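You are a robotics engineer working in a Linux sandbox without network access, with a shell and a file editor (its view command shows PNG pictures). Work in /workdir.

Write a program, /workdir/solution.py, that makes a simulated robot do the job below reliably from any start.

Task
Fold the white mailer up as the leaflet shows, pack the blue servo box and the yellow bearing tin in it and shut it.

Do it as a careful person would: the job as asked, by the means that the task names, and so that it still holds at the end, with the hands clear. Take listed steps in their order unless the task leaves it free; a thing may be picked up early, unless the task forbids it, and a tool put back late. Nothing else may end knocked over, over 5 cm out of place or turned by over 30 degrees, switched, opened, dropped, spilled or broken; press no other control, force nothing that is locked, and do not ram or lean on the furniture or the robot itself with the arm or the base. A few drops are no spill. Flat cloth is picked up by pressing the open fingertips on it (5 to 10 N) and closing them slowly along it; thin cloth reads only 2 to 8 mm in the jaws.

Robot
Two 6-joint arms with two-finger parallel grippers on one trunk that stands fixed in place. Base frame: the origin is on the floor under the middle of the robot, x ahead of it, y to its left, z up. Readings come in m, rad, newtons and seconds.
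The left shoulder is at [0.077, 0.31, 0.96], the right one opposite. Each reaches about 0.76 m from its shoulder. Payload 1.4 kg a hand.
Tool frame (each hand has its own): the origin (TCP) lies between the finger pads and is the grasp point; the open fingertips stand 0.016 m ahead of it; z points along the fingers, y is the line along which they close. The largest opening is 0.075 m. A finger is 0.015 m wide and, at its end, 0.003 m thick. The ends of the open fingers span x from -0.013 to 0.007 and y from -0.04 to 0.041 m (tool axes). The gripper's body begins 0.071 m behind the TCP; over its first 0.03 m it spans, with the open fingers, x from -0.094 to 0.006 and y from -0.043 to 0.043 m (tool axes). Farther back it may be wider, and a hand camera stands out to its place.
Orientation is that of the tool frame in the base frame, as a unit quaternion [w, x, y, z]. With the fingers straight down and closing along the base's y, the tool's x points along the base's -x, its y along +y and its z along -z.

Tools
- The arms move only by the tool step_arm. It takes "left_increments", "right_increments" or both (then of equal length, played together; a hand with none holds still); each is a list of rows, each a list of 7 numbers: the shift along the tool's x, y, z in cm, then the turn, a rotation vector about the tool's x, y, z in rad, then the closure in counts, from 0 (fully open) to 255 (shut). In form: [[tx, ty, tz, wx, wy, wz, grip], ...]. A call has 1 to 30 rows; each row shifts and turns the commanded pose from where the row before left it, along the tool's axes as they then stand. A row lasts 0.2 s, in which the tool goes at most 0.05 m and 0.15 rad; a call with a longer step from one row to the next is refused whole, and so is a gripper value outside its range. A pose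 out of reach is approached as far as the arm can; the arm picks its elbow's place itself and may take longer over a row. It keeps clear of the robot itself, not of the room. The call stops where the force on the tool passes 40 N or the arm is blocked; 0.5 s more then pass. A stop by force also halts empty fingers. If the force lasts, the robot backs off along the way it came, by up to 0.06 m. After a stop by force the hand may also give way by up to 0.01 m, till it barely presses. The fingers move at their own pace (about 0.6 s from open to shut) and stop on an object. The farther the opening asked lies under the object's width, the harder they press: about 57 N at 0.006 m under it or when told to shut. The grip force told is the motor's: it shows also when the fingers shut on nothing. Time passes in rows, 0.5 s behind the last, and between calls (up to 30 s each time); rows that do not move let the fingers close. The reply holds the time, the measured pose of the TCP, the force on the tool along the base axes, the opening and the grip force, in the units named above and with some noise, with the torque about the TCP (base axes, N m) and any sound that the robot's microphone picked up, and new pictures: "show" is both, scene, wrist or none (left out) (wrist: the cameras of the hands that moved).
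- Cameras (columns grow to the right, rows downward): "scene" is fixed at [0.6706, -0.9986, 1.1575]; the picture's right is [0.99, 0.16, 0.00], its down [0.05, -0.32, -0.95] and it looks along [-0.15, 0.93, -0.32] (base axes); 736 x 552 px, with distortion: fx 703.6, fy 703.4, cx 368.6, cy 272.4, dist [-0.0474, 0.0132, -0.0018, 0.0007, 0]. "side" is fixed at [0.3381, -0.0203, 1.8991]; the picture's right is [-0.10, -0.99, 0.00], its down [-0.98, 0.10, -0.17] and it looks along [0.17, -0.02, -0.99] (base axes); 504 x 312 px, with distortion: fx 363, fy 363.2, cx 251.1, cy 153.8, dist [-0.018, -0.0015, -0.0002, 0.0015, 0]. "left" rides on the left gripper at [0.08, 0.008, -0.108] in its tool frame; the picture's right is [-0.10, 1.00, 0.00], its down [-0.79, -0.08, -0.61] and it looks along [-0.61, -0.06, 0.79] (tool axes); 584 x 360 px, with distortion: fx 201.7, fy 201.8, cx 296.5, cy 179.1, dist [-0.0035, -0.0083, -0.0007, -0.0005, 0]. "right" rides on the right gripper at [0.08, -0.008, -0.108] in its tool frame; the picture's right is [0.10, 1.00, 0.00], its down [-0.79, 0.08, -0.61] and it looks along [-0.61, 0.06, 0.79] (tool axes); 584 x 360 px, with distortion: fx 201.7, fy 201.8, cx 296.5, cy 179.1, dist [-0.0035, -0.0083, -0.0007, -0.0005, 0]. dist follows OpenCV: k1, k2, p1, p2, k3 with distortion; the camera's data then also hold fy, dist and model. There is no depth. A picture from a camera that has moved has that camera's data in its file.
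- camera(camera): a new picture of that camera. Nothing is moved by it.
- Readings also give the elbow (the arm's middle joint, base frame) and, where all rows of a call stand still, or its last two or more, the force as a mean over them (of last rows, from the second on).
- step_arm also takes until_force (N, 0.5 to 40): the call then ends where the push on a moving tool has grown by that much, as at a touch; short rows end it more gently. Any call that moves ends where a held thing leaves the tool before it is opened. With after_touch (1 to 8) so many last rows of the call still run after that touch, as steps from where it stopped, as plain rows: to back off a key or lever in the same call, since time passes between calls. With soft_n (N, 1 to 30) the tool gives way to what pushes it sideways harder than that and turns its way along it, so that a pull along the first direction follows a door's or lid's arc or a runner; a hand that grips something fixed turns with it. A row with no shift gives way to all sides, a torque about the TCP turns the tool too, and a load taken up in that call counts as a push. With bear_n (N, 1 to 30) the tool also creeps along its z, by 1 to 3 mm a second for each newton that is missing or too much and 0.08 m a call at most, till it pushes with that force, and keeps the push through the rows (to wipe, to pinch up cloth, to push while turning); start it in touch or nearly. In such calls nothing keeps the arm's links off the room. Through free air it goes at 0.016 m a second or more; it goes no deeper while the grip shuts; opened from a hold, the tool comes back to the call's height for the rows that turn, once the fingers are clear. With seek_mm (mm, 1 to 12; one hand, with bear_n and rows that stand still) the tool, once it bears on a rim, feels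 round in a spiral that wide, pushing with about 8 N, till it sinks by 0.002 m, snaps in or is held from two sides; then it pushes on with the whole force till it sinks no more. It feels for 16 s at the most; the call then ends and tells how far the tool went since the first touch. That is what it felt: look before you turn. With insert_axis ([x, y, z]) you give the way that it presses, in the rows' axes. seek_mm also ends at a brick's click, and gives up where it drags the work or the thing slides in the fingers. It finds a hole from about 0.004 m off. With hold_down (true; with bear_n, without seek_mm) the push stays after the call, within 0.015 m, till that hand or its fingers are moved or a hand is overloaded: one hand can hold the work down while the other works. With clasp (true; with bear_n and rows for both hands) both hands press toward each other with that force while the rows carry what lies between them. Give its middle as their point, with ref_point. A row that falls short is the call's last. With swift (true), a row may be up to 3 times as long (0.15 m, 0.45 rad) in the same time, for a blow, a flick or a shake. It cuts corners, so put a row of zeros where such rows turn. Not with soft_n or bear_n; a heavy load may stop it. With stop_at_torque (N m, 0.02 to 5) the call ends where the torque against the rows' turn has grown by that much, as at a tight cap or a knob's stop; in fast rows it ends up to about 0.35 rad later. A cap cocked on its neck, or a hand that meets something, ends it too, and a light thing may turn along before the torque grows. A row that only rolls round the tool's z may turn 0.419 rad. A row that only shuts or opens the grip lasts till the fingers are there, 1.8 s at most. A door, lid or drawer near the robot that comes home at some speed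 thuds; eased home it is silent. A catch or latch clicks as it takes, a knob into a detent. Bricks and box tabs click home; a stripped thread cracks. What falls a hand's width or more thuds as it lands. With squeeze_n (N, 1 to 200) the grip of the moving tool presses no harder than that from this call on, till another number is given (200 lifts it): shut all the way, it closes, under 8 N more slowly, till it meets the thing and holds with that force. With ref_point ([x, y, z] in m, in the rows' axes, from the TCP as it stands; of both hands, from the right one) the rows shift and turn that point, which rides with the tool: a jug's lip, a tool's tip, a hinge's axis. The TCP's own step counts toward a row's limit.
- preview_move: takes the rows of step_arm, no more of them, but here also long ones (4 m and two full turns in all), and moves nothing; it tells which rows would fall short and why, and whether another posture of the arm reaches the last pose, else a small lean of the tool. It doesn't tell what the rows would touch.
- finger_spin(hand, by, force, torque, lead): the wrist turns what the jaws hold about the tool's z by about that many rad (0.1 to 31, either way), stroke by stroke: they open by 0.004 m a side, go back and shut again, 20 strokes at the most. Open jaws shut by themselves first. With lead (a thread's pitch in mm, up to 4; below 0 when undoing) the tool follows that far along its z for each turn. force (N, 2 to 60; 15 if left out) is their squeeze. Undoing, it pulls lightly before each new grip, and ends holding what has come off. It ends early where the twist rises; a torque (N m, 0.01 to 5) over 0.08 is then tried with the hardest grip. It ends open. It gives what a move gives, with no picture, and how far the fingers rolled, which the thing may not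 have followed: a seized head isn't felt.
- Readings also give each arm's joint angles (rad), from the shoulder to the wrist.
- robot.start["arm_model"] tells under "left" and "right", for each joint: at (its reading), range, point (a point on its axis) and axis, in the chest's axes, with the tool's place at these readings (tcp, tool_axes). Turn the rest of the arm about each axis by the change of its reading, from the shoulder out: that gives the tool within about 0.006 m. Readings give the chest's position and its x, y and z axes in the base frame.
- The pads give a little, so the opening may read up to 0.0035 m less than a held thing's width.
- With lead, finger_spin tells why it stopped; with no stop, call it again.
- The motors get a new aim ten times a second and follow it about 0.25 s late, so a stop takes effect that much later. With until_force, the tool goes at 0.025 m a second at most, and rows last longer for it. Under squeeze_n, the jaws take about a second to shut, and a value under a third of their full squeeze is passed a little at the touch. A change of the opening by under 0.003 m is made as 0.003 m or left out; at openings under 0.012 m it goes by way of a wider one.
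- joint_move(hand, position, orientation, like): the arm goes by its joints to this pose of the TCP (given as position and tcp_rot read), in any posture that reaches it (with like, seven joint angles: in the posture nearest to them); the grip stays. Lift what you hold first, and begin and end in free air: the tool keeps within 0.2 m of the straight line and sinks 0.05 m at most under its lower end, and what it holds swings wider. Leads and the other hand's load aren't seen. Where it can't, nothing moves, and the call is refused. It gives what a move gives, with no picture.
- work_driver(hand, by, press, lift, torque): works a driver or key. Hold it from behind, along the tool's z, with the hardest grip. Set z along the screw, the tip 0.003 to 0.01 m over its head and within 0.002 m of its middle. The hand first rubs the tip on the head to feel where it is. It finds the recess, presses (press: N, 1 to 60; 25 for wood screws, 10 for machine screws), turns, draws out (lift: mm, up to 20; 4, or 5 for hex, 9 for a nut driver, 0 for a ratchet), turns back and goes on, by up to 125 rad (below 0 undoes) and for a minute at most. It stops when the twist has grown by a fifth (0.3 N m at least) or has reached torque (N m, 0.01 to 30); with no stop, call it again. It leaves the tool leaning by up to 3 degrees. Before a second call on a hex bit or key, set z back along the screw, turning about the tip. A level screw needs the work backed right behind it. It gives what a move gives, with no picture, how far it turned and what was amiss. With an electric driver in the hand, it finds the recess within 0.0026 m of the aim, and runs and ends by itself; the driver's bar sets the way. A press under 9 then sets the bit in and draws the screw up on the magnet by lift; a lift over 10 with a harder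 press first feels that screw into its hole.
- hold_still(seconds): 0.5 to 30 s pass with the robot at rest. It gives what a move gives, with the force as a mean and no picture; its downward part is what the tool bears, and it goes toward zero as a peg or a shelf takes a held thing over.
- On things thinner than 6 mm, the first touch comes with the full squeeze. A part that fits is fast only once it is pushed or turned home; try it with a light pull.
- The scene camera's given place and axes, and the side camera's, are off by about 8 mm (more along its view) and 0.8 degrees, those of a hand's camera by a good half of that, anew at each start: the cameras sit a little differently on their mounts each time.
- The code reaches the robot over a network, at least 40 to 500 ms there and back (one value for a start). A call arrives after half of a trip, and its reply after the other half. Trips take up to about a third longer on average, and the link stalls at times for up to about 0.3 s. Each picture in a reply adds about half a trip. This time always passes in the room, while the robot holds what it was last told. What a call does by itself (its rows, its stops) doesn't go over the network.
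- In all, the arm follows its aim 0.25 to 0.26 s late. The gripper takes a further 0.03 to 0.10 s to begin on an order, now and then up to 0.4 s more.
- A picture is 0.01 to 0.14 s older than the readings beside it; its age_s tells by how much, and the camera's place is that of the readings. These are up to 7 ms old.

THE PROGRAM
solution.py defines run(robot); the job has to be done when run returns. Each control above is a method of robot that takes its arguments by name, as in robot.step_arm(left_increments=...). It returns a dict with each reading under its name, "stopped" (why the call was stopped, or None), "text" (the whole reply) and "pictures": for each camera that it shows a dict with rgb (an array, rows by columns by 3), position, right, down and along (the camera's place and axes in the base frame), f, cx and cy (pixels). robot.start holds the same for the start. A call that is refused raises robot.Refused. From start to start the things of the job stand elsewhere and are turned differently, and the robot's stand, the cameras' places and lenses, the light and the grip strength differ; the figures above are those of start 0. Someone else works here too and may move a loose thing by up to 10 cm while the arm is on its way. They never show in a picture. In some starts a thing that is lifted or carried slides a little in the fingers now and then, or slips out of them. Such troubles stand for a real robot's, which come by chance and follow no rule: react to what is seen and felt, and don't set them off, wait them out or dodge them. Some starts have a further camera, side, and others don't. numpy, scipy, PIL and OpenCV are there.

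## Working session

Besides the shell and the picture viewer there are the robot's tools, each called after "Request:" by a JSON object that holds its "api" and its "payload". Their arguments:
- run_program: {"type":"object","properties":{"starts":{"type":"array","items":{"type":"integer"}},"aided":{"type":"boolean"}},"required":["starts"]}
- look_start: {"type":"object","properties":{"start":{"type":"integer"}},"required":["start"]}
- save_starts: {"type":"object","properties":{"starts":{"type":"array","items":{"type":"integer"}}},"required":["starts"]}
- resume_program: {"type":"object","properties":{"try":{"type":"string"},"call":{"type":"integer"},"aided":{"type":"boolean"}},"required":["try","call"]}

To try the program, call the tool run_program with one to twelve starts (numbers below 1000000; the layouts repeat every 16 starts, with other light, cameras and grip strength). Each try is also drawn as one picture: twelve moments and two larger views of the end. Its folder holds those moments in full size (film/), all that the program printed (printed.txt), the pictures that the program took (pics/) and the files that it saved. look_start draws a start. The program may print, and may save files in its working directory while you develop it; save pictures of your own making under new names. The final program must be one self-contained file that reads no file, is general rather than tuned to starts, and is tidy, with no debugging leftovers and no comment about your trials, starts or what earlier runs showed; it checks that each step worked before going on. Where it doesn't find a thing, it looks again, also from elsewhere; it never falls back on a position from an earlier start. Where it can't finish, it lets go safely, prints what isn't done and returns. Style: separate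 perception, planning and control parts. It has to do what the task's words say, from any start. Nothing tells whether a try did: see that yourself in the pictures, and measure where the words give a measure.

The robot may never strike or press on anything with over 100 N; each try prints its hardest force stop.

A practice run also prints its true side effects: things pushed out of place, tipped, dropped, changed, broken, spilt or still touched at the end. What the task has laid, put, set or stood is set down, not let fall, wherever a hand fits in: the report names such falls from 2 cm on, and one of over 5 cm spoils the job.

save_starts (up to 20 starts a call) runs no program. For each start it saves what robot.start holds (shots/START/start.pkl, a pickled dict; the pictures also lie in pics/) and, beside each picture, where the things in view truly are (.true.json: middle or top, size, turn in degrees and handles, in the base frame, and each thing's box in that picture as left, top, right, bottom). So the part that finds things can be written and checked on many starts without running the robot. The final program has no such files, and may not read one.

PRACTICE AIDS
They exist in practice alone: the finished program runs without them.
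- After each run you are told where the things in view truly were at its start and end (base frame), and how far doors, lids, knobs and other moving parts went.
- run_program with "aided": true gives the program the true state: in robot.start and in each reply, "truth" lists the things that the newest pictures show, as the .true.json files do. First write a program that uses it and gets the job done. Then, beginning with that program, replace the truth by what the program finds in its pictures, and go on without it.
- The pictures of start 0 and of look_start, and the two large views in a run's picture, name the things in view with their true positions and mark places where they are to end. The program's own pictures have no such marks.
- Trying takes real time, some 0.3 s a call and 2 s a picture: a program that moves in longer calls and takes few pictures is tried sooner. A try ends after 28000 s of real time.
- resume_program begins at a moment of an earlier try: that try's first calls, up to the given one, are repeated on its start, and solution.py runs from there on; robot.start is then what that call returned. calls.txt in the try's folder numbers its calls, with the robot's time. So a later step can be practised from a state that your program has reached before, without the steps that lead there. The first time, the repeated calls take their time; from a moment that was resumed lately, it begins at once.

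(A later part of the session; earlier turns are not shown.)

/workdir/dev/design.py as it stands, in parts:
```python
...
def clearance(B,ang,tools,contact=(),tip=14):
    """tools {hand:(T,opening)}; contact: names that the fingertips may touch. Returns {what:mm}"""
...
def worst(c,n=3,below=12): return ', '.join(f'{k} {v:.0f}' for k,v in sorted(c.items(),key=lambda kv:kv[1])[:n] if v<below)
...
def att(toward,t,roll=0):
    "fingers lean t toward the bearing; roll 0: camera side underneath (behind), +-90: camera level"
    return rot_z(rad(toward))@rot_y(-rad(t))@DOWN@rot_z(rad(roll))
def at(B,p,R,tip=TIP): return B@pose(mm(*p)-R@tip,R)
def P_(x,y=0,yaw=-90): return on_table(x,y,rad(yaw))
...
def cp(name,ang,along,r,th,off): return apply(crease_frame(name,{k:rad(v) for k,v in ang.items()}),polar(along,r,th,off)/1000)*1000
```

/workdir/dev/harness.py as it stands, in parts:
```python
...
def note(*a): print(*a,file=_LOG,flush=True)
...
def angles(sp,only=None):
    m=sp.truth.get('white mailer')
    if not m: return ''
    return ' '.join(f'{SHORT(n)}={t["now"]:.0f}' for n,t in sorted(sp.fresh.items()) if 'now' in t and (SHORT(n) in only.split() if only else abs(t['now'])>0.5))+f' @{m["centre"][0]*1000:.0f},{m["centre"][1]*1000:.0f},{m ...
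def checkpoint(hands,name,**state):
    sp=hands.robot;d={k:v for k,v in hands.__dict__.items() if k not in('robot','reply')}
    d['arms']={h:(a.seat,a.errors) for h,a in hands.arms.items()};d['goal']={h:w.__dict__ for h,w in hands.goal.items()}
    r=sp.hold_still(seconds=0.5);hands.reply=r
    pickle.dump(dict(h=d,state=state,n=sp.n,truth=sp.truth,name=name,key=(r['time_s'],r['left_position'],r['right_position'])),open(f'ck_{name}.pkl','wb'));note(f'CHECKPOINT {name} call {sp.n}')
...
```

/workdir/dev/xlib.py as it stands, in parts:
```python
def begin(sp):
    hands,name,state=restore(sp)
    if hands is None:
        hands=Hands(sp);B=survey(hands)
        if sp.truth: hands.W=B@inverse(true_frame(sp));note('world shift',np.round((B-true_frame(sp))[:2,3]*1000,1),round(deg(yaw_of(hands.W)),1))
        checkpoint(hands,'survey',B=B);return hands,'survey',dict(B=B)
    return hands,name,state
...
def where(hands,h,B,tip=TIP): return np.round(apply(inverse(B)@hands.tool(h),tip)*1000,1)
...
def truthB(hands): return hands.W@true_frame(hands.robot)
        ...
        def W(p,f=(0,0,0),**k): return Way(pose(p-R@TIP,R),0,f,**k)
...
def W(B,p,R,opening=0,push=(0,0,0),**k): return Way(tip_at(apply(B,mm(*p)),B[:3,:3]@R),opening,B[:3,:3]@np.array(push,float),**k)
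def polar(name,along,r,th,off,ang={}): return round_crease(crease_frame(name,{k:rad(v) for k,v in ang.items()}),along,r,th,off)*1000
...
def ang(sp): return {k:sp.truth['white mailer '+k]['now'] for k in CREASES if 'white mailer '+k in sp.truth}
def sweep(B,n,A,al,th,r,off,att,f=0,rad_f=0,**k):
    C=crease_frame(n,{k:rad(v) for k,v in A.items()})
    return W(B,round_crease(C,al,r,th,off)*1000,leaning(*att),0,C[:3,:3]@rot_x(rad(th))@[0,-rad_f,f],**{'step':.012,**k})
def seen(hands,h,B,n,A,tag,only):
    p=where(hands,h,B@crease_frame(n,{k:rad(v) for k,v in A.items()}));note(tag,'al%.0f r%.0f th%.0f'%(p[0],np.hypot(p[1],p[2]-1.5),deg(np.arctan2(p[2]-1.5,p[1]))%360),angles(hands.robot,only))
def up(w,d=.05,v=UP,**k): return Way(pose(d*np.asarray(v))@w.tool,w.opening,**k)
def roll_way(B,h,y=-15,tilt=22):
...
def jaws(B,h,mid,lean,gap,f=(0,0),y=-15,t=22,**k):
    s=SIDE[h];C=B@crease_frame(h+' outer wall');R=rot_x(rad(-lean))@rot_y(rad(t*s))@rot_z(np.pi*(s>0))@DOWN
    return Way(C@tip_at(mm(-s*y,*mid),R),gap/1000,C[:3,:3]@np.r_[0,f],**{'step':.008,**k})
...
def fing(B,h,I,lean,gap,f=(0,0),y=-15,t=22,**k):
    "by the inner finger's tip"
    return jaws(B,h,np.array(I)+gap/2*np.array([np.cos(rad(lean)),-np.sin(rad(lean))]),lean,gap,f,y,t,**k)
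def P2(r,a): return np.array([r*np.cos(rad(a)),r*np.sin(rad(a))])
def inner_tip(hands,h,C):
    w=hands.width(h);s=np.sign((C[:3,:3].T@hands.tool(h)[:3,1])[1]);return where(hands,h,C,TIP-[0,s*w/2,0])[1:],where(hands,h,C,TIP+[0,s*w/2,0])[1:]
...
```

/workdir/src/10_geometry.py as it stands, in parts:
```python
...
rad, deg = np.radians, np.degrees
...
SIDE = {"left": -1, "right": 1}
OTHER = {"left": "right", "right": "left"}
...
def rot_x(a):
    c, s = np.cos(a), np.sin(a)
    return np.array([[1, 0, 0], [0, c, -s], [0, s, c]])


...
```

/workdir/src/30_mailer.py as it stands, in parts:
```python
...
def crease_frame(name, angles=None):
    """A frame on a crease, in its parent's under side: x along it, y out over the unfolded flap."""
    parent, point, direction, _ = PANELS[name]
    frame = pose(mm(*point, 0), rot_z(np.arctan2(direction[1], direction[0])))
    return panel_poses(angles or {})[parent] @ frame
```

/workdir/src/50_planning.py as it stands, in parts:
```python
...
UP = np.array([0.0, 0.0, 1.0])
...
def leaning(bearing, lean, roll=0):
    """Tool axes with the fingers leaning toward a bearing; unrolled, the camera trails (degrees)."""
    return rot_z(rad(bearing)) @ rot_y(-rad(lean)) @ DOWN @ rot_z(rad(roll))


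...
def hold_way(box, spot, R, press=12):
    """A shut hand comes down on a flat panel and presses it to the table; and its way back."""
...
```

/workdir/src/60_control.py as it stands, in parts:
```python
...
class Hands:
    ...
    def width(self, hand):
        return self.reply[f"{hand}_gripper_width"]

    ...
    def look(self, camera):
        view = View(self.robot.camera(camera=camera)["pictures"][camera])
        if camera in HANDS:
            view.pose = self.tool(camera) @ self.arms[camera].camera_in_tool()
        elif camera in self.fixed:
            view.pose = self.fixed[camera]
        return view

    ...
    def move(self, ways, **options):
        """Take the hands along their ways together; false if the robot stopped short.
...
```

```bash
cd /workdir; cat >> dev/xlib.py <<'E'
def chain(B,h,o,t,i,r=42,d=45,f=(0,0),off=(0,0),top=57,**k):
    O=P2(r,o)+[0,1.5]+P2(2+off[0],o-90);I=P2(59,o)+[0,1.5]+P2(6.9,o+t)+P2(d,o+t+i)+P2(2+off[1],o+t+i-90)
    v=O-I;lean=deg(np.arctan2(-v[1],v[0]))
    return fing(B,h,I,min(lean,top),min(np.hypot(*v),72),f,**k)
E
cat > dev/x.py <<'E'
def main(sp):
    hands,name,S=begin(sp);B=truthB(hands);L='left';C=B@crease_frame('left outer wall');A={}
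    def st(t): note(t,*inner_tip(hands,L,C),round(hands.width(L)*1000),hands.reply['left_gripper_force'],angles(sp,'LOW LWT LIW FW BW LFE LBE').split('@')[0])
    hands.move({L:[fing(B,L,(85,110),50,30,step=.02),chain(B,L,30,48,18,off=(15,15),step=.02)]},squeeze_n=10);st('out')
    for s,r,d,f in(((45,48,18),42,45,(-.3,0)),((60,52,22),42,45,(-.6,0)),((75,55,25),42,45,(-1,0)),((88,58,28),40,45,(-1.3,-.3)),((89,70,45),38,42,(-.5,-1.5)),((89,80,55),33,42,(-.3,-1.5)),((89,85,70),26,40,(-.3,-1.2))):
        hands.move({L:chain(B,L,*s,r,d,f)});st(s)
    hands.move({L:jaws(B,L,(-3.5,23),0,0,(0,-3),rest=3)},squeeze_n=10);st('sq10')
    hands.move({L:jaws(B,L,(-3.5,23),0,0,(0,-3),rest=3)},squeeze_n=30);st('sq30')
    hands.look('left')
    hands.move({L:roll_way(B,L)[-1]});st('off');hands.look('left')
    checkpoint(hands,'lside',B=B)
E
dev/mk dev/x.py
```

```text
(no output)
```

Request:
{"api": "resume_program", "payload": {"try": "043_start2", "call": 155, "aided": true}}

```text
start 2: the program ran to its end; ended at 394 s after 14 calls; force stops 0; side effects: parcel is still touched; picture: runs/044_start2/film.png
truly, at the start (base frame, m): white mailer middle [0.41, 0.05, 0.741], turned -77.0 degrees; blue servo box middle [0.467, 0.336, 0.75], turned -33.0 degrees; white mailer inside top [0.414, 0.051, 0.743], turned -77.0 degrees; yellow bearing tin middle [0.488, -0.346, 0.748], turned 44.0 degrees; white mailer right front ear middle [0.354, -0.086, 0.741], turned to -0.0 degrees (shut 90.0, open 0.0); white mailer right outer wall middle [0.438, -0.075, 0.741], turned to -0.0 degrees (shut 90.0, open 0.0); white mailer right wall top middle [0.445, -0.107, 0.741], turned to 0.0 degrees (shut 90.0, open 0.0); white mailer right inner wall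 middle [0.453, -0.138, 0.741], turned to 0.0 degrees (shut 90.0, open 0.0); white mailer front wall middle [0.326, 0.031, 0.741], turned to 0.0 degrees (shut 90.0, open 0.0); white mailer right back ear middle [0.519, -0.048, 0.741], turned to 0.0 degrees (shut 90.0, open 0.0); white mailer back wall middle [0.494, 0.069, 0.741], turned to -0.0 degrees (shut 90.0, open 0.0); white mailer left front ear middle [0.301, 0.148, 0.741], turned to -0.0 degrees (shut 90.0, open 0.0); white mailer left outer wall middle [0.381, 0.175, 0.741], turned to -0.0 degrees (shut 90.0, open 0.0); white mailer right lid wing middle [0.601, -0.018, 0.741], turned to 0.0 degrees (shut 90.0, open 0.0); white mailer left inner wall middle [0.367, 0.238, 0.741], turned to 0.0 degrees (shut 90.0, open 0.0); white mailer left wall top middle [0.374, 0.207, 0.741], turned to 0.0 degrees (shut 90.0, open 0.0)
truly, at the end (base frame, m): white mailer middle [0.395, 0.003, 0.741], turned -85.0 degrees; blue servo box middle [0.467, 0.336, 0.75], turned -33.0 degrees; white mailer inside top [0.399, 0.004, 0.743], turned -85.0 degrees; yellow bearing tin middle [0.488, -0.346, 0.748], turned 44.0 degrees; white mailer left inner wall middle [0.385, 0.111, 0.806], turned to 57.4 degrees (shut 90.0, open 0.0); white mailer left front ear middle [0.348, 0.098, 0.774], turned to 82.0 degrees (shut 90.0, open 0.0); white mailer left wall top middle [0.383, 0.138, 0.791], turned to 48.3 degrees (shut 90.0, open 0.0); white mailer back wall middle [0.458, 0.009, 0.77], turned to 77.0 degrees (shut 90.0, open 0.0); white mailer left outer wall middle [0.384, 0.12, 0.764], turned to 50.7 degrees (shut 90.0, open 0.0); white mailer right outer wall middle [0.406, -0.124, 0.742], turned to 0.1 degrees (shut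 90.0, open 0.0); white mailer right back ear middle [0.468, -0.11, 0.769], turned to -0.8 degrees (shut 90.0, open 0.0); white mailer front wall middle [0.332, -0.002, 0.77], turned to 77.4 degrees (shut 90.0, open 0.0); white mailer left back ear middle [0.425, 0.107, 0.774], turned to 77.2 degrees (shut 90.0, open 0.0); white mailer left lid wing middle [0.459, 0.116, 0.855], turned to 26.3 degrees (shut 90.0, open 0.0); white mailer right front ear middle [0.343, -0.121, 0.769], turned to -0.2 degrees (shut 90.0, open 0.0); white mailer right wall top middle [0.409, -0.157, 0.742], turned to 0.6 degrees (shut 90.0, open 0.0)
truly, parts that move: white mailer right front ear turns from 90 (shut) to 0 (open) degrees: -0 at the start, -0.2 to -0 on the way, -0.2 at the end; white mailer right outer wall turns from 90 (shut) to 0 (open) degrees: -0 at the start, -0 to 0.1 on the way, 0.1 at the end; white mailer right wall top turns from 90 (shut) to 0 (open) degrees: 0 at the start, 0 to 0.6 on the way, 0.6 at the end; white mailer right inner wall turns from 90 (shut) to 0 (open) degrees: 0 at the start, 0 to 0 on the way, 0 at the end; white mailer front wall turns from 90 (shut) to 0 (open) degrees: 0 at the start, 0 to 78.1 on the way, 77.4 at the end; white mailer right back ear turns from 90 (shut) to 0 (open) degrees: 0 at the start, -0.8 to 0 on the way, -0.8 at the end; white mailer back wall turns from 90 (shut) to 0 (open) degrees: -0 at the start, -0 to 77 on the way, 77 at the end; white mailer left front ear turns from 90 (shut) to 0 (open) degrees: -0 at the start, -0 to 97.4 on the way, 82 at the end
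```

```bash
cd /workdir; dev/lg
```

```text
resumed /workdir/runs/043_start2/ck_prefold.pkl 0.0004
out [65.2 82.8] [104.9 22.8] 72 0.0 BW=77 FW=78 LBE=77 LFE=82 LIW=18 LOW=25 LWT=48 
(45, 48, 18) [27.2 95.3] [61.4 42.4] 63 0.2 BW=77 FW=78 LBE=77 LFE=82 LIW=18 LOW=42 LWT=53 
(60, 52, 22) [-3.3 94.7] [31.1 41.9] 63 0.1 BW=76 FW=78 LBE=78 LFE=82 LIW=21 LOW=56 LWT=60 
(75, 55, 25) [-27.5 86.9] [14.2 43.5] 60 0.3 BW=75 FW=77 LBE=84 LFE=85 LIW=21 LOW=74 LWT=60 
(88, 58, 28) [-47. 74.8] [5. 44.5] 60 0.3 BW=75 FW=77 LBE=90 LFE=88 LIW=24 LOW=87 LWT=62 
(89, 70, 45) [-47. 53.9] [1.5 44.7] 49 0.0 BW=75 FW=77 LBE=98 LFE=97 LIW=49 LOW=91 LWT=60 
(89, 80, 55) [-38.2 42.5] [0.5 42.7] 39 1.6 BW=76 FW=77 LBE=97 LFE=97 LIW=77 LOW=91 LWT=52 
(89, 85, 70) [-30.4 39.8] [1.1 40.9] 32 6.8 BW=76 FW=77 LBE=96 LFE=96 LIW=91 LOW=92 LWT=48 
sq10 [-23.9 38.5] [2.6 37.8] 26 7.1 BW=76 FW=77 LBE=91 LFE=91 LIW=102 LOW=90 LWT=45 
sq30 [-19.4 38. ] [2.6 37.3] 22 26.8 BW=77 FW=77 LBE=89 LFE=89 LIW=110 LOW=89 LWT=43 
off [-17.1 86.4] [12.9 86.4] 30 0.1 BW=77 FW=77 LBE=77 LFE=82 LIW=57 LOW=51 LWT=48 
CHECKPOINT lside call 169
calls 169 real 22
```

```bash
cd /workdir; cat > dev/x.py <<'E'
def main(sp):
    hands,name,S=begin(sp);B=truthB(hands);L='left';A={};n='front wall';at=(28,42,20)
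    def push(top,f,wait):
        p=[sweep(B,n,A,40,th,49,7,at,ff) for th,ff in((62,0),(85,.7),(110,1.5),(132,2.4),(top,f))]
        hands.move({L:p});seen(hands,L,B,n,A,'peak','FW')
        if wait: sp.hold_still(seconds=wait);seen(hands,L,B,n,A,'held','FW')
        hands.move({L:[sweep(B,n,A,40,th,49,7,at,step=.015) for th in(115,90,62)]});seen(hands,L,B,n,A,'back','FW')
    hands.move({L:[up(sweep(B,n,A,40,62,49,7,at),.04),sweep(B,n,A,40,62,49,7,at)]})
    push(142,4,0);push(142,4,0);push(142,4,25);push(150,8,0);push(155,13,3)
    sp.hold_still(seconds=20);seen(hands,L,B,n,A,'later','FW')
E
dev/mk dev/x.py
```

```text
(no output)
```

Request:
{"api": "resume_program", "payload": {"try": "036_start2", "call": 114, "aided": true}}

```text
start 2: the program ran to its end; ended at 358 s after 14 calls; force stops 0; side effects: parcel is still touched; picture: runs/045_start2/film.png
truly, at the start (base frame, m): white mailer middle [0.41, 0.05, 0.741], turned -77.0 degrees; blue servo box middle [0.467, 0.336, 0.75], turned -33.0 degrees; white mailer inside top [0.414, 0.051, 0.743], turned -77.0 degrees; yellow bearing tin middle [0.488, -0.346, 0.748], turned 44.0 degrees; white mailer right front ear middle [0.354, -0.086, 0.741], turned to -0.0 degrees (shut 90.0, open 0.0); white mailer right outer wall middle [0.438, -0.075, 0.741], turned to -0.0 degrees (shut 90.0, open 0.0); white mailer right wall top middle [0.445, -0.107, 0.741], turned to 0.0 degrees (shut 90.0, open 0.0); white mailer right inner wall middle [0.453, -0.138, 0.741], turned to 0.0 degrees (shut 90.0, open 0.0); white mailer front wall middle [0.326, 0.031, 0.741], turned to 0.0 degrees (shut 90.0, open 0.0); white mailer right back ear middle [0.519, -0.048, 0.741], turned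 to 0.0 degrees (shut 90.0, open 0.0); white mailer back wall middle [0.494, 0.069, 0.741], turned to -0.0 degrees (shut 90.0, open 0.0); white mailer left front ear middle [0.301, 0.148, 0.741], turned to -0.0 degrees (shut 90.0, open 0.0); white mailer left outer wall middle [0.381, 0.175, 0.741], turned to -0.0 degrees (shut 90.0, open 0.0); white mailer right lid wing middle [0.601, -0.018, 0.741], turned to 0.0 degrees (shut 90.0, open 0.0); white mailer left inner wall middle [0.367, 0.238, 0.741], turned to 0.0 degrees (shut 90.0, open 0.0); white mailer left wall top middle [0.374, 0.207, 0.741], turned to 0.0 degrees (shut 90.0, open 0.0)
truly, at the end (base frame, m): white mailer middle [0.398, 0.004, 0.741], turned -87.0 degrees; blue servo box middle [0.467, 0.336, 0.75], turned -33.0 degrees; white mailer inside top [0.402, 0.005, 0.743], turned -87.0 degrees; yellow bearing tin middle [0.488, -0.346, 0.748], turned 44.0 degrees; white mailer front wall middle [0.341, 0.001, 0.771], turned to 90.4 degrees (shut 90.0, open 0.0); white mailer back wall middle [0.459, 0.007, 0.771], turned to 80.3 degrees (shut 90.0, open 0.0); white mailer left front ear middle [0.323, 0.117, 0.77], turned to -31.0 degrees (shut 90.0, open 0.0); white mailer right outer wall middle [0.404, -0.124, 0.742], turned to 0.0 degrees (shut 90.0, open 0.0); white mailer right back ear middle [0.465, -0.112, 0.769], turned to -0.8 degrees (shut 90.0, open 0.0); white mailer right front ear middle [0.334, -0.115, 0.77], turned to -31.0 degrees (shut 90.0, open 0.0); white mailer right wall top middle [0.406, -0.156, 0.742], turned to 0.6 degrees (shut 90.0, open 0.0); white mailer lid middle [0.472, 0.008, 0.854], turned to 1.1 degrees (shut 90.0, open 0.0); white mailer right lid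 wing middle [0.478, -0.1, 0.855], turned to 0.0 degrees (shut 90.0, open 0.0); white mailer left outer wall middle [0.391, 0.132, 0.742], turned to 0.0 degrees (shut 90.0, open 0.0); white mailer right inner wall middle [0.407, -0.187, 0.752], turned to 21.1 degrees (shut 90.0, open 0.0); white mailer left wall top middle [0.389, 0.165, 0.742], turned to -0.4 degrees (shut 90.0, open 0.0)
truly, parts that move: white mailer right front ear turns from 90 (shut) to 0 (open) degrees: -0 at the start, -64.7 to 0.8 on the way, -31 at the end; white mailer right outer wall turns from 90 (shut) to 0 (open) degrees: -0 at the start, -0.1 to 0.1 on the way, 0 at the end; white mailer right wall top turns from 90 (shut) to 0 (open) degrees: 0 at the start, 0 to 0.6 on the way, 0.6 at the end; white mailer right inner wall turns from 90 (shut) to 0 (open) degrees: 0 at the start, 0 to 21.2 on the way, 21.1 at the end; white mailer front wall turns from 90 (shut) to 0 (open) degrees: 0 at the start, 0 to 156.9 on the way, 90.4 at the end; white mailer right back ear turns from 90 (shut) to 0 (open) degrees: 0 at the start, -0.9 to 0 on the way, -0.8 at the end; white mailer back wall turns from 90 (shut) to 0 (open) degrees: -0 at the start, -0 to 80.8 on the way, 80.3 at the end; white mailer left front ear turns from 90 (shut) to 0 (open) degrees: -0 at the start, -64.7 to 0.1 on the way, -31 at the end
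```

```bash
cd /workdir; dev/lg
```

```text
resumed /workdir/runs/036_start2/ck_front.pkl 0.0005
peak al41 r49 th130 FW=136 @397,4,-87
back al40 r52 th53 FW=79 @397,4,-87
peak al40 r51 th130 FW=136 @397,4,-87
back al42 r51 th55 FW=79 @397,4,-87
peak al42 r50 th130 FW=136 @397,4,-87
held al42 r50 th130 FW=136 @397,4,-87
back al42 r52 th54 FW=81 @397,4,-87
peak al40 r53 th137 FW=142 @397,4,-87
back al41 r50 th53 FW=82 @397,4,-87
peak al37 r52 th140 FW=146 @397,4,-87
held al37 r52 th140 FW=157 @398,4,-87
back al42 r51 th55 FW=90 @398,4,-87
later al42 r51 th55 FW=90 @398,4,-87
calls 128 real 58
```

```bash
cd /workdir/dev; cat core.py; cat > d6.py <<'E'
from design import *
B=P_(.397,.005,-87)
hold=(at(B,(145,-20,6),att(172,33,90)),0)
for th,r,x,a,ear in((135,124,-60,(0,60,-85),0),(137,105,-55,(-5,54,-65),0),(138,90,-50,(-10,48,-45),0),(138,70,-40,(-18,40,-17),0),(138,50,-30,(-25,33,10),0),(148,50,-30,(-25,33,10),-30),(157,50,-30,(-25,33,10),-65)):
    A={'back wall':th-2,'front wall':23,'left lid wing':26,'left inner wall':21,'right inner wall':21,'left back ear':ear,'right back ear':ear}
    T=at(B,cp('back wall',{},x,r,th,7),att(*a))
    print(th,r,worst(clearance(B,A,{'left':(T,0),'right':hold},('lid','back wall','right outer wall')),5,25))
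E
python3 d6.py
```

```text
import glob
for _f in sorted(glob.glob('/workdir/src/[0-9]*.py')): exec(compile(open(_f).read(),_f,'exec'))
np.set_printoptions(precision=4,suppress=True,linewidth=170)
135 124 l:left lid wing 1, l:lid 3, r:right lid wing 3, r:right wall top 6, r:right inner wall 11
137 105 r:right lid wing 4, l:lid 6, r:right wall top 6, l:left lid wing 8, r:right inner wall 11
138 90 r:right lid wing 6, r:right wall top 6, l:lid 9, r:right inner wall 11, r:table 15
138 70 r:right lid wing 6, r:right wall top 6, l:lid 11, r:right inner wall 11, r:table 15
138 50 r:right lid wing 6, r:right wall top 6, r:right inner wall 11, l:back wall 15, l:lid 15
148 50 r:right wall top 6, r:right inner wall 11, r:table 15, l:back wall 16, r:right outer wall 16
157 50 r:right wall top 6, r:right inner wall 11, r:table 15, l:back wall 16, r:right outer wall 16
```

```bash
cd /workdir; cat >> dev/xlib.py <<'E'
def mir(h,b,l,r): return (b,l,r) if h=='left' else (180-b,l,-r)
def holder(hands,h,B,spot,at,f):
    "designed for the right hand"
    s=SIDE[h];return hold_way(B,(s*spot[0],spot[1]),leaning(*mir(OTHER[h],*at)),f)
def back_wall(hands):
    sp=hands.robot;B=truthB(hands);L='left';n='back wall'
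    on,off=hold_way(B,(70,-5),leaning(150,38,-90),14)
    def P(th,x,o,lean,f=1.2,fx=0,**k):
        return W(B,polar('back wall',x,124,th,o),leaning(10-10*min(th/60,1),lean,-85),0,f*rot_x(rad(th))@UP+[fx,0,0],**{'step':.012,**k})
    R=leaning(10,52,-85)
    def st(t): p=where(hands,'left',B);note(t,p,round(deg(np.arctan2(p[2]-1.5,p[1]-56.5))),angles(sp,'BW L LLW ROW LBE RBE'))
    hands.move({L:[W(B,(-165,180,70),R),W(B,(-160,180,30),R),W(B,(-155,180,10),R,step=.008),W(B,(-155,180,10),R,rest=1)],'right':on})
    hands.move({L:[W(B,(-102,180,10),R,0,(1,0,0),step=.008),P(12,-98,0,56,fx=1),P(30,-96,0,65,fx=1),P(46,-96,0,68,fx=1)]});st('up')
    sp.hold_still(seconds=2)
    hands.move({L:[P(25,-100,0,65,0),P(7,-105,0,58,0),P(7,-65,0,58,0,fx=.5)]+[P(th,-60,o,l) for th,o,l in((20,6,68),(45,8,70),(70,8,65),(90,8,60),(108,8,60))]});st('108')
    sp.hold_still(seconds=2)
    hands.move({L:[P(th,-60,8,60,0,step=.025) for th in(90,70,50)]});st('back')
    B=truthB(hands);on2,off2=hold_way(B,(145,-20),leaning(172,33,90),15)
    hands.move({'right':off});hands.move({'right':on2})
    hands.move({L:[P(th,-60,8,60) for th in(70,90,110,125,138)]});st('138')
    S=lambda th,r,x,a,f,rf=0,**k:sweep(B,n,{},x,th,r,7,a,f,rf,**k)
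    a=(-25,33,10)
    hands.move({L:[S(138,105,-55,(-5,54,-65),1.3,.8),S(138,90,-50,(-10,48,-45),1.5,1),S(138,70,-40,(-18,40,-17),2,1.3),S(138,47,-30,a,3,1.8)]});st('slid')
    hands.move({L:[S(146,47,-30,a,8),S(153,47,-30,a,14,rest=2)]});st('pressed')
    sp.hold_still(seconds=3);st('held')
    hands.move({L:[S(140,47,-30,a,3),S(135,70,-40,(-18,40,-17),1,-.5),S(132,105,-55,(-5,54,-65),.8,-.5)]+[P(th,-60,8,60,0,step=.025) for th in(125,105,85,70)]});st('back')
    hands.move({'right':off2,L:W(B,(-190,120,120),leaning(0,55,-85),step=.025)})
def front_wall(hands):
    sp=hands.robot;B=truthB(hands);L='left';A={}
    on,off=hold_way(B,(35,20),leaning(165,35,-25),18)
    n='front wall';at=(28,42,20);path=[sweep(B,n,A,40,th,r,o,at,f) for th,r,o,f in((12,74,8,0),(23,55,14,.5),(38,52,13,1.5),(55,50,10,2),(75,49,7,2.3),(95,48,7,2.4),(115,48,7,2.4),(132,47,7,2.4),(146,47,7,8),(153,47,7,14))]
    hands.move({L:[W(B,(-170,-60,120),leaning(10,35,0)),up(path[0],.07),up(path[0],.02),path[0]],'right':on})
    hands.move({L:path[1:]});seen(hands,L,B,n,A,'fw','FW BW LFE');sp.hold_still(seconds=3);seen(hands,L,B,n,A,'held','FW BW LFE')
    hands.move({L:[sweep(B,n,A,40,138,48,7,at,2)]+[sweep(B,n,A,40,th,49,7,at,step=.025) for th in(110,80,70)]});seen(hands,L,B,n,A,'back','FW BW LFE')
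    hands.move({L:up(hands.goal[L],.06)})
def ears(hands,h):
    sp=hands.robot;B=truthB(hands);A=ang(sp);s=-SIDE[h];H=h[0].upper();only=f'FW BW {H}FE {H}BE'
    n=h+' front ear';a0=A[n]-22
    path=[sweep(B,n,A,-92*s,th,40,8,mir(h,20-20*np.clip(th/100,0,1),40,0),f) for th,f in((a0,0),(a0+25,.5),(10,.8),(40,.8),(70,.8),(100,.8),(125,.8),(145,1.5))]
    hands.move({h:[up(path[0],.06),*path]});seen(hands,h,B,n,A,'ear',only);sp.hold_still(seconds=3)
    hands.move({h:[sweep(B,n,A,-92*s,th,42,8,mir(h,0,40,0),step=.025) for th in(110,70)]})
    n=h+' back ear';a0=A[n]-22
    path=[sweep(B,n,A,92*s,th,42,8,mir(h,b,l,-88),f) for th,b,l,f in((a0,0,50,0),(a0+25,0,50,.5),(10,5,50,.8),(40,25,50,.8),(70,40,52,.8),(100,45,56,.8),(125,45,58,.8),(145,45,58,1.5))]
    out=-B[:3,0]*s
    hands.move({h:[W(B,(-170*s,0,90),leaning(*mir(h,0,45,-45))),up(up(path[0],.05,out),.03),up(path[0],.04,out),*path]});seen(hands,h,B,n,A,'ear',only);sp.hold_still(seconds=3)
    hands.move({h:[sweep(B,n,A,92*s,th,42,8,mir(h,40,52,-88),step=.025) for th in(110,70)]+[W(B,(-180*s,-20,100),leaning(*mir(h,20,45,-60)))]});note(angles(sp))
def repush(hands,h):
    sp=hands.robot;B=truthB(hands);A={};s=-SIDE[h]
    at=mir(h,28,42,20);p=[sweep(B,'front wall',A,60*s,th,50,7,at,f) for th,f in((60,0),(80,.6),(95,1))]
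    hands.move({h:[W(B,(-130*s,-100,110),leaning(*at)),up(p[0],.05),*p]});note('fw',angles(sp,'FW BW'))
    hands.move({h:[p[1],p[0],up(p[0],.05),W(B,(-190*s,-20,120),leaning(*mir(h,10,50,-50)))]})
    p=[sweep(B,'back wall',A,-65*s,th,124,8,mir(h,0,60,-85),f,step=.02) for th,f in((65,0),(80,.3),(95,.5))];out=W(B,(-190*s,120,110),leaning(*mir(h,0,55,-85)))
    hands.move({h:[out,*p]});note('bw',angles(sp,'FW BW'))
    hands.move({h:[p[1],p[0],out]});note(angles(sp))
E
cat > dev/x.py <<'E'
def main(sp):
    hands,name,S=begin(sp)
    back_wall(hands);note(angles(sp));checkpoint(hands,'back')
    front_wall(hands);note(angles(sp));checkpoint(hands,'front');hands.look('scene')
    ears(hands,'left');checkpoint(hands,'lears')
E
dev/mk dev/x.py
```

```text
(no output)
```

Request:
{"api": "resume_program", "payload": {"try": "032_start2", "call": 69, "aided": true}}

```text
start 2: the program ran to its end; ended at 307 s after 34 calls; force stops 0; side effects: parcel is still touched; picture: runs/046_start2/film.png
truly, at the start (base frame, m): white mailer middle [0.41, 0.05, 0.741], turned -77.0 degrees; blue servo box middle [0.467, 0.336, 0.75], turned -33.0 degrees; white mailer inside top [0.414, 0.051, 0.743], turned -77.0 degrees; yellow bearing tin middle [0.488, -0.346, 0.748], turned 44.0 degrees; white mailer right front ear middle [0.354, -0.086, 0.741], turned to -0.0 degrees (shut 90.0, open 0.0); white mailer right outer wall middle [0.438, -0.075, 0.741], turned to -0.0 degrees (shut 90.0, open 0.0); white mailer right wall top middle [0.445, -0.107, 0.741], turned to 0.0 degrees (shut 90.0, open 0.0); white mailer right inner wall middle [0.453, -0.138, 0.741], turned to 0.0 degrees (shut 90.0, open 0.0); white mailer front wall middle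 [0.326, 0.031, 0.741], turned to 0.0 degrees (shut 90.0, open 0.0); white mailer right back ear middle [0.519, -0.048, 0.741], turned to 0.0 degrees (shut 90.0, open 0.0); white mailer back wall middle [0.494, 0.069, 0.741], turned to -0.0 degrees (shut 90.0, open 0.0); white mailer left front ear middle [0.301, 0.148, 0.741], turned to -0.0 degrees (shut 90.0, open 0.0); white mailer left outer wall middle [0.381, 0.175, 0.741], turned to -0.0 degrees (shut 90.0, open 0.0); white mailer right lid wing middle [0.601, -0.018, 0.741], turned to 0.0 degrees (shut 90.0, open 0.0); white mailer left inner wall middle [0.367, 0.238, 0.741], turned to 0.0 degrees (shut 90.0, open 0.0); white mailer left wall top middle [0.374, 0.207, 0.741], turned to 0.0 degrees (shut 90.0, open 0.0)
truly, at the end (base frame, m): white mailer middle [0.397, 0.004, 0.741], turned -87.0 degrees; blue servo box middle [0.467, 0.336, 0.75], turned -33.0 degrees; white mailer inside top [0.401, 0.004, 0.743], turned -87.0 degrees; yellow bearing tin middle [0.488, -0.346, 0.748], turned 44.0 degrees; white mailer back wall middle [0.462, 0.008, 0.77], turned to 73.0 degrees (shut 90.0, open 0.0); white mailer right outer wall middle [0.405, -0.124, 0.741], turned to 0.0 degrees (shut 90.0, open 0.0); white mailer front wall middle [0.332, 0.0, 0.769], turned to 72.7 degrees (shut 90.0, open 0.0); white mailer right back ear middle [0.473, -0.112, 0.767], turned to -8.3 degrees (shut 90.0, open 0.0); white mailer left inner wall middle [0.386, 0.195, 0.751], turned to 20.4 degrees (shut 90.0, open 0.0); white mailer right front ear middle [0.337, -0.12, 0.768], turned to -6.5 degrees (shut 90.0, open 0.0); white mailer right wall top middle [0.407, -0.157, 0.742], turned to 0.6 degrees (shut 90.0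, open 0.0); white mailer left wall top middle [0.387, 0.164, 0.742], turned to -0.4 degrees (shut 90.0, open 0.0); white mailer left front ear middle [0.35, 0.1, 0.776], turned to 80.8 degrees (shut 90.0, open 0.0); white mailer lid middle [0.487, 0.009, 0.851], turned to 0.2 degrees (shut 90.0, open 0.0); white mailer left outer wall middle [0.389, 0.131, 0.742], turned to 0.0 degrees (shut 90.0, open 0.0); white mailer left lid wing middle [0.472, 0.115, 0.854], turned to 25.6 degrees (shut 90.0, open 0.0)
truly, parts that move: white mailer right front ear turns from 90 (shut) to 0 (open) degrees: -0 at the start, -20.2 to 0.6 on the way, -6.5 at the end; white mailer right outer wall turns from 90 (shut) to 0 (open) degrees: -0 at the start, -0.1 to 1.2 on the way, 0 at the end; white mailer right wall top turns from 90 (shut) to 0 (open) degrees: 0 at the start, -0.5 to 4.9 on the way, 0.6 at the end; white mailer right inner wall turns from 90 (shut) to 0 (open) degrees: 0 at the start, -0.6 to 45 on the way, 21.2 at the end; white mailer front wall turns from 90 (shut) to 0 (open) degrees: 0 at the start, 0 to 143.8 on the way, 72.7 at the end; white mailer right back ear turns from 90 (shut) to 0 (open) degrees: 0 at the start, -23.8 to 0.3 on the way, -8.3 at the end; white mailer back wall turns from 90 (shut) to 0 (open) degrees: -0 at the start, -0.1 to 146.9 on the way, 73 at the end; white mailer left front ear turns from 90 (shut) to 0 (open) degrees: -0 at the start, -20.2 to 142.6 on the way, 80.8 at the end
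```

```bash
cd /workdir; dev/lg
```

```text
resumed /workdir/runs/032_start2/ck_scored.pkl 0.0008
up [-100.1 146.9 79.6] 41 BW=34 LBE=0 LLW=43 L=8 RBE=0 ROW=1 @397,5,-86 tilt 1
108 [-62.8 28.6 118.5] 103 BW=108 LBE=0 LLW=26 L=6 RBE=0 ROW=1 @401,4,-88
back [-59.7 143. 92.6] 46 BW=61 LBE=0 LLW=26 L=2 RBE=0 ROW=1 @401,4,-88
138 [-61.9 -27.6 88.6] 134 LBE=-0 LLW=26 L=5 RBE=-0 ROW=-0 @398,2,-88
slid [-36. 22.5 40.7] 131 BW=135 LBE=-2 LLW=26 L=1 RBE=-2 ROW=-0 @398,2,-88
pressed [-36.3 16.4 36.6] 139 BW=142 LBE=-10 LLW=26 L=1 RBE=-10 ROW=-0 @398,2,-88
held [-36.3 16.4 36.6] 139 BW=147 LBE=-24 LLW=26 L=1 RBE=-24 ROW=-0 @398,2,-88
back [-60.1 106.1 115.8] 67 BW=85 LBE=-8 LLW=26 L=1 RBE=-8 ROW=-0 @396,2,-87
BW=85 FW=23 LBE=-8 LIW=20 LLW=26 L=1 RBE=-8 RFE=1 RIW=21 RWT=1 @396,2,-87
CHECKPOINT back call 88
fw al36 r43 th134 BW=84 FW=141 LFE=-12 @397,4,-86
held al36 r43 th134 BW=84 FW=144 LFE=-20 @397,4,-87
back al42 r52 th62 BW=84 FW=81 LFE=-6 @397,4,-87
BW=84 FW=81 LFE=-6 LLW=26 L=1 RBE=-8 RFE=-6 RIW=21 RWT=1 @397,4,-87
CHECKPOINT front call 94
ear al-93 r35 th139 BW=84 FW=73 LBE=-8 LFE=142 @397,4,-87
ear al97 r41 th137 BW=73 FW=73 LBE=133 LFE=81 @397,4,-87
BW=73 FW=73 LFE=81 LIW=20 LLW=26 RBE=-8 RFE=-6 RWT=1 @397,4,-87
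CHECKPOINT lears call 103
calls 103 real 104
```

```bash
cd /workdir; cat > dev/x.py <<'E'
def main(sp):
    hands,name,S=begin(sp);L='left';repush(hands,L);B=truthB(hands);C=B@crease_frame('left outer wall');A={}
    def st(t): note(t,*inner_tip(hands,L,C),round(hands.width(L)*1000),hands.reply['left_gripper_force'],angles(sp,'LOW LWT LIW FW BW LFE LBE').split('@')[0])
    enter,rise,over,home,off=roll_way(B,L)
    hands.move({L:enter+rise[:3]+[fing(B,L,P2(88,52),55,15,P2(.8,140),t=13),fing(B,L,P2(80,68),55,35,P2(.8,160),t=18),fing(B,L,P2(79,82),55,40,(-.8,0))]},squeeze_n=12);st('risen')
    checkpoint(hands,'risen')
    for I,lean,gap,f in(((-3,77),55,44,(-1.5,-.5)),((-9,75),55,42,(-2.5,-2)),((-14,70),50,38,(-2,-3.5)),((-19,64),45,34,(-1,-4))):
        hands.move({L:fing(B,L,I,lean,gap,f)});st(I)
    for s,r,d,f in(((89,70,45),36,25,(0,-2.5)),((89,80,55),33,32,(0,-1.5)),((89,85,70),26,38,(0,-1.2))):
        hands.move({L:chain(B,L,*s,r,d,f)});st(s)
    hands.move({L:jaws(B,L,(-3.5,23),0,0,(0,-3),rest=3)},squeeze_n=10);st('sq10')
    hands.move({L:jaws(B,L,(-3.5,23),0,0,(0,-3),rest=3)},squeeze_n=30);st('sq30')
    hands.move({L:off});st('off');hands.look('left')
    checkpoint(hands,'lside',B=B)
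E
dev/mk dev/x.py
```

```text
(no output)
```

Request:
{"api": "resume_program", "payload": {"try": "046_start2", "call": 103, "aided": true}}

```text
start 2: the program ran to its end; ended at 347 s after 19 calls; force stops 0; side effects: parcel is still touched; parcel left inner is still touched; picture: runs/047_start2/film.png
truly, at the start (base frame, m): white mailer middle [0.41, 0.05, 0.741], turned -77.0 degrees; blue servo box middle [0.467, 0.336, 0.75], turned -33.0 degrees; white mailer inside top [0.414, 0.051, 0.743], turned -77.0 degrees; yellow bearing tin middle [0.488, -0.346, 0.748], turned 44.0 degrees; white mailer right front ear middle [0.354, -0.086, 0.741], turned to -0.0 degrees (shut 90.0, open 0.0); white mailer right outer wall middle [0.438, -0.075, 0.741], turned to -0.0 degrees (shut 90.0, open 0.0); white mailer right wall top middle [0.445, -0.107, 0.741], turned to 0.0 degrees (shut 90.0, open 0.0); white mailer right inner wall middle [0.453, -0.138, 0.741], turned to 0.0 degrees (shut 90.0, open 0.0); white mailer front wall middle [0.326, 0.031, 0.741], turned to 0.0 degrees (shut 90.0, open 0.0); white mailer right back ear middle [0.519, -0.048, 0.741], turned to 0.0 degrees (shut 90.0, open 0.0); white mailer back wall middle [0.494, 0.069, 0.741], turned to -0.0 degrees (shut 90.0, open 0.0); white mailer left front ear middle [0.301, 0.148, 0.741], turned to -0.0 degrees (shut 90.0, open 0.0); white mailer left outer wall middle [0.381, 0.175, 0.741], turned to -0.0 degrees (shut 90.0, open 0.0); white mailer right lid wing middle [0.601, -0.018, 0.741], turned to 0.0 degrees (shut 90.0, open 0.0); white mailer left inner wall middle [0.367, 0.238, 0.741], turned to 0.0 degrees (shut 90.0, open 0.0); white mailer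 left wall top middle [0.374, 0.207, 0.741], turned to 0.0 degrees (shut 90.0, open 0.0)
truly, at the end (base frame, m): white mailer middle [0.396, 0.003, 0.741], turned -85.0 degrees; blue servo box middle [0.467, 0.336, 0.75], turned -33.0 degrees; white mailer inside top [0.4, 0.003, 0.743], turned -85.0 degrees; yellow bearing tin middle [0.488, -0.346, 0.748], turned 44.0 degrees; white mailer left inner wall middle [0.388, 0.104, 0.81], turned to 64.2 degrees (shut 90.0, open 0.0); white mailer left wall top middle [0.386, 0.131, 0.796], turned to 33.9 degrees (shut 90.0, open 0.0); white mailer left front ear middle [0.351, 0.098, 0.774], turned to 81.4 degrees (shut 90.0, open 0.0); white mailer back wall middle [0.457, 0.008, 0.771], turned to 79.5 degrees (shut 90.0, open 0.0); white mailer left outer wall middle [0.387, 0.116, 0.767], turned to 59.5 degrees (shut 90.0, open 0.0); white mailer right outer wall middle [0.406, -0.125, 0.742], turned to 0.0 degrees (shut 90.0, open 0.0); white mailer front wall middle [0.334, -0.002, 0.77], turned to 79.7 degrees (shut 90.0, open 0.0); white mailer left back ear middle [0.425, 0.104, 0.774], turned to 81.3 degrees (shut 90.0, open 0.0); white mailer right back ear middle [0.47, -0.111, 0.769], turned to -8.3 degrees (shut 90.0, open 0.0); white mailer left lid wing middle [0.457, 0.115, 0.856], turned to 25.5 degrees (shut 90.0, open 0.0); white mailer right front ear middle [0.341, -0.121, 0.769], turned to -6.4 degrees (shut 90.0, open 0.0); white mailer right wall top middle [0.408, -0.157, 0.742], turned to 0.6 degrees (shut 90.0, open 0.0)
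truly, parts that move: white mailer right front ear turns from 90 (shut) to 0 (open) degrees: -0 at the start, -20.2 to 0.6 on the way, -6.4 at the end; white mailer right outer wall turns from 90 (shut) to 0 (open) degrees: -0 at the start, -0.1 to 1.2 on the way, 0 at the end; white mailer right wall top turns from 90 (shut) to 0 (open) degrees: 0 at the start, -0.5 to 0.6 on the way, 0.6 at the end; white mailer right inner wall turns from 90 (shut) to 0 (open) degrees: 0 at the start, 0 to 21.2 on the way, 21.2 at the end; white mailer front wall turns from 90 (shut) to 0 (open) degrees: 0 at the start, 0 to 143.8 on the way, 79.7 at the end; white mailer right back ear turns from 90 (shut) to 0 (open) degrees: 0 at the start, -23.8 to 0.3 on the way, -8.3 at the end; white mailer back wall turns from 90 (shut) to 0 (open) degrees: -0 at the start, -0 to 146.9 on the way, 79.5 at the end; white mailer left front ear turns from 90 (shut) to 0 (open) degrees: -0 at the start, -20.2 to 142.6 on the way, 81.4 at the end
```

```bash
cd /workdir; dev/lg
```

```text
resumed /workdir/runs/046_start2/ck_lears.pkl 0.0004
fw BW=73 FW=92 @397,4,-87
bw BW=89 FW=81 @396,3,-85
BW=84 FW=81 LBE=75 LFE=81 LLW=26 L=-1 RBE=-8 RFE=-6 RIW=21 RWT=1 @396,3,-85
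risen [9.5 81.5] [32.1 48.8] 40 0.0 BW=78 FW=80 LBE=86 LFE=87 LIW=29 LOW=79 LWT=6 
CHECKPOINT risen call 110
(-3, 77) [-5.7 82.7] [19. 46.3] 44 0.4 BW=78 FW=80 LBE=90 LFE=90 LIW=28 LOW=90 LWT=5 
(-9, 75) [-10.4 79.8] [12.8 46. ] 41 0.4 BW=78 FW=79 LBE=94 LFE=94 LIW=36 LOW=91 LWT=11 
(-14, 70) [-16.3 76. ] [7.7 46.3] 38 1.2 BW=78 FW=79 LBE=105 LFE=107 LIW=43 LOW=93 LWT=20 
(-19, 64) [-20.4 69.8] [4.3 44.4] 36 0.8 BW=78 FW=79 LBE=104 LFE=106 LIW=44 LOW=93 LWT=43 
(89, 70, 45) [-30. 59.9] [0.7 42.8] 35 0.6 BW=78 FW=79 LBE=102 LFE=102 LIW=44 LOW=92 LWT=65 
(89, 80, 55) [-31.3 48.7] [0.5 41.9] 32 1.4 BW=78 FW=79 LBE=98 LFE=99 LIW=69 LOW=92 LWT=60 
(89, 85, 70) [-25.1 40.1] [0.4 39.6] 26 2.3 BW=78 FW=79 LBE=95 LFE=95 LIW=92 LOW=91 LWT=55 
sq10 [-17.4 37.4] [1.6 37.2] 19 9.7 BW=79 FW=79 LBE=92 LFE=92 LIW=107 LOW=90 LWT=52 
sq30 [-13. 36.8] [1.7 36.8] 15 26.8 BW=79 FW=80 LBE=90 LFE=89 LIW=114 LOW=90 LWT=52 
off [-16.1 85. ] [13.4 85. ] 30 0.1 BW=80 FW=80 LBE=81 LFE=81 LIW=64 LOW=60 LWT=34 
CHECKPOINT lside call 122
calls 122 real 65
```

```bash
cd /workdir/dev; cat > d7.py <<'E'
from design import *
B=P_(.397,.005,-87)
for lean in(20,30,40,48):
  for w,wall,z in((72,72,62),(40,92,52)):
    A={'back wall':wall,'front wall':wall,'left lid wing':26,'left inner wall':21,'right inner wall':21,'left back ear':80,'right back ear':80,'left front ear':80,'right front ear':80}
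    for roll in(180,0):
        T=at(B,(96,0,z),att(180,lean,roll))
        print(lean,w,roll,worst(clearance(B,A,{'right':(T,w/1000)},('right back ear','right front ear')),5,25))
E
python3 d7.py
```

```text
20 72 180 r:right back ear 15, r:right front ear 15
20 72 0 r:right back ear 15, r:right front ear 15
20 40 180 r:right lid wing 2, r:right front ear 12, r:right back ear 12, r:lid 22
20 40 0 r:tuck flap 0, r:lid 1, r:right lid wing 1, r:right front ear 12, r:right back ear 12
30 72 180 r:right front ear 15, r:right back ear 15
30 72 0 r:right front ear 15, r:right back ear 15
30 40 180 r:right lid wing 2, r:right back ear 12, r:right front ear 12
30 40 0 r:tuck flap 1, r:lid 1, r:right lid wing 1, r:right front ear 12, r:right back ear 12
40 72 180 r:right back ear 14, r:right front ear 14
40 72 0 r:right back ear 14, r:right front ear 14
40 40 180 r:right lid wing 3, r:right front ear 12, r:right back ear 12, r:right inner wall 20
40 40 0 r:tuck flap 1, r:lid 1, r:right lid wing 2, r:right back ear 12, r:right front ear 12
48 72 180 r:right back ear 14, r:right front ear 14, r:right inner wall 15
48 72 0 r:right front ear 14, r:right back ear 14
48 40 180 r:right inner wall 6, r:right lid wing 7, r:right front ear 12, r:right back ear 12
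48 40 0 r:lid 1, r:right lid wing 1, r:tuck flap 2, r:right back ear 12, r:right front ear 12
```

```bash
cd /workdir; cat >> dev/xlib.py <<'E'
def leave(hands,h,B):
    hands.move({h:[up(hands.goal[h],.012,step=.008),up(hands.goal[h],.09),W(B,(170*SIDE[h],-30,130),leaning(*mir(h,10,30,-30)))]})
def ear_hold(B,h,lean=38):
    s=SIDE[h];R=leaning(*mir(h,0,lean,180));E=lambda z,g,f,**k:W(B,(96*s,0,z),R,g/1000,(0,0,-f),**k)
    return [E(130,72,0),E(85,72,0),E(63,72,1,step=.008),E(62,72,6,rest=1),E(59,60,7,rest=1),E(55,48,8,rest=1),E(52,38,8,rest=2)]
E
cat > dev/x.py <<'E'
def main(sp):
    hands,name,S=begin(sp);L='left';R='right';B=truthB(hands)
    leave(hands,R,B);on,off=holder(hands,L,B,(35,20),(165,35,-25),18);hands.move({L:on})
    ears(hands,R);B=truthB(hands);leave(hands,L,B)
    on,off=holder(hands,R,B,(35,10),(165,30,-25),18);hands.move({R:on})
    B=truthB(hands);C=B@crease_frame('left outer wall')
    def st(t): note(t,*inner_tip(hands,L,C),round(hands.width(L)*1000),hands.reply['left_gripper_force'],angles(sp,'LOW LWT LIW FW BW LFE LBE RFE RBE'))
    enter,rise,over,home,off=roll_way(B,L)
    hands.move({L:enter+rise[:3]+[fing(B,L,P2(100,60),55,15,P2(.8,150),t=13),fing(B,L,P2(100,85),55,35,P2(.8,170),t=18)]},squeeze_n=12);st('risen')
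    hands.move({L:[fing(B,L,P2(100,60),55,30,step=.02),fing(B,L,P2(88,40),55,20,step=.02)]});st('back')
    leave(hands,R,B);checkpoint(hands,'raised')
    B=truthB(hands);w=ear_hold(B,R)
    hands.move({R:w[:4]});st('on');note(where(hands,R,B))
    for k in w[4:]: hands.move({R:k});st('close');note(where(hands,R,B),hands.width(R))
    hands.look('right');hands.look('scene')
    checkpoint(hands,'earhold')
E
dev/mk dev/x.py
```

```text
(no output)
```

Request:
{"api": "resume_program", "payload": {"try": "046_start2", "call": 103, "aided": true}}

```text
start 2: the program ran to its end; ended at 373 s after 23 calls; force stops 0; side effects: parcel right front ear is still touched; parcel right back ear is still touched; parcel left inner is still touched; picture: runs/048_start2/film.png
truly, at the start (base frame, m): white mailer middle [0.41, 0.05, 0.741], turned -77.0 degrees; blue servo box middle [0.467, 0.336, 0.75], turned -33.0 degrees; white mailer inside top [0.414, 0.051, 0.743], turned -77.0 degrees; yellow bearing tin middle [0.488, -0.346, 0.748], turned 44.0 degrees; white mailer right front ear middle [0.354, -0.086, 0.741], turned to -0.0 degrees (shut 90.0, open 0.0); white mailer right outer wall middle [0.438, -0.075, 0.741], turned to -0.0 degrees (shut 90.0, open 0.0); white mailer right wall top middle [0.445, -0.107, 0.741], turned to 0.0 degrees (shut 90.0, open 0.0); white mailer right inner wall middle [0.453, -0.138, 0.741], turned to 0.0 degrees (shut 90.0, open 0.0); white mailer front wall middle [0.326, 0.031, 0.741], turned to 0.0 degrees (shut 90.0, open 0.0); white mailer right back ear middle [0.519, -0.048, 0.741], turned to 0.0 degrees (shut 90.0, open 0.0); white mailer back wall middle [0.494, 0.069, 0.741], turned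 to -0.0 degrees (shut 90.0, open 0.0); white mailer left front ear middle [0.301, 0.148, 0.741], turned to -0.0 degrees (shut 90.0, open 0.0); white mailer left outer wall middle [0.381, 0.175, 0.741], turned to -0.0 degrees (shut 90.0, open 0.0); white mailer right lid wing middle [0.601, -0.018, 0.741], turned to 0.0 degrees (shut 90.0, open 0.0); white mailer left inner wall middle [0.367, 0.238, 0.741], turned to 0.0 degrees (shut 90.0, open 0.0); white mailer left wall top middle [0.374, 0.207, 0.741], turned to 0.0 degrees (shut 90.0, open 0.0)
truly, at the end (base frame, m): white mailer middle [0.397, 0.003, 0.741], turned -86.0 degrees; blue servo box middle [0.467, 0.336, 0.75], turned -33.0 degrees; white mailer inside top [0.401, 0.003, 0.743], turned -86.0 degrees; yellow bearing tin middle [0.488, -0.346, 0.748], turned 44.0 degrees; white mailer left inner wall middle [0.387, 0.169, 0.805], turned to 22.8 degrees (shut 90.0, open 0.0); white mailer left wall top middle [0.388, 0.152, 0.778], turned to 1.6 degrees (shut 90.0, open 0.0); white mailer right back ear middle [0.438, -0.096, 0.771], turned to 74.8 degrees (shut 90.0, open 0.0); white mailer right front ear middle [0.37, -0.095, 0.771], turned to 87.3 degrees (shut 90.0, open 0.0); white mailer right outer wall middle [0.405, -0.125, 0.742], turned to 0.0 degrees (shut 90.0, open 0.0); white mailer left outer wall middle [0.389, 0.125, 0.759], turned to 35.2 degrees (shut 90.0, open 0.0); white mailer right lid wing middle [0.467, -0.102, 0.856], turned to 0.0 degrees (shut 90.0, open 0.0); white mailer right wall top middle [0.407, -0.158, 0.742], turned to 0.6 degrees (shut 90.0, open 0.0); white mailer left front ear middle [0.357, 0.099, 0.771], turned to 80.7 degrees (shut 90.0, open 0.0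); white mailer right inner wall middle [0.409, -0.188, 0.752], turned to 21.1 degrees (shut 90.0, open 0.0); white mailer left back ear middle [0.424, 0.104, 0.771], turned to 80.6 degrees (shut 90.0, open 0.0); white mailer left lid wing middle [0.444, 0.113, 0.857], turned to 25.5 degrees (shut 90.0, open 0.0)
truly, parts that move: white mailer right front ear turns from 90 (shut) to 0 (open) degrees: -0 at the start, -6.5 to 147.8 on the way, 87.3 at the end; white mailer right outer wall turns from 90 (shut) to 0 (open) degrees: -0 at the start, -0 to -0 on the way, 0 at the end; white mailer right wall top turns from 90 (shut) to 0 (open) degrees: 0 at the start, 0 to 0.6 on the way, 0.6 at the end; white mailer right inner wall turns from 90 (shut) to 0 (open) degrees: 0 at the start, 0 to 21.2 on the way, 21.1 at the end; white mailer front wall turns from 90 (shut) to 0 (open) degrees: 0 at the start, 0 to 72.7 on the way, 68.5 at the end; white mailer right back ear turns from 90 (shut) to 0 (open) degrees: 0 at the start, -8.3 to 137.6 on the way, 74.8 at the end; white mailer back wall turns from 90 (shut) to 0 (open) degrees: -0 at the start, -0 to 86.3 on the way, 82.4 at the end; white mailer left front ear turns from 90 (shut) to 0 (open) degrees: -0 at the start, -0 to 80.8 on the way, 80.7 at the end
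```

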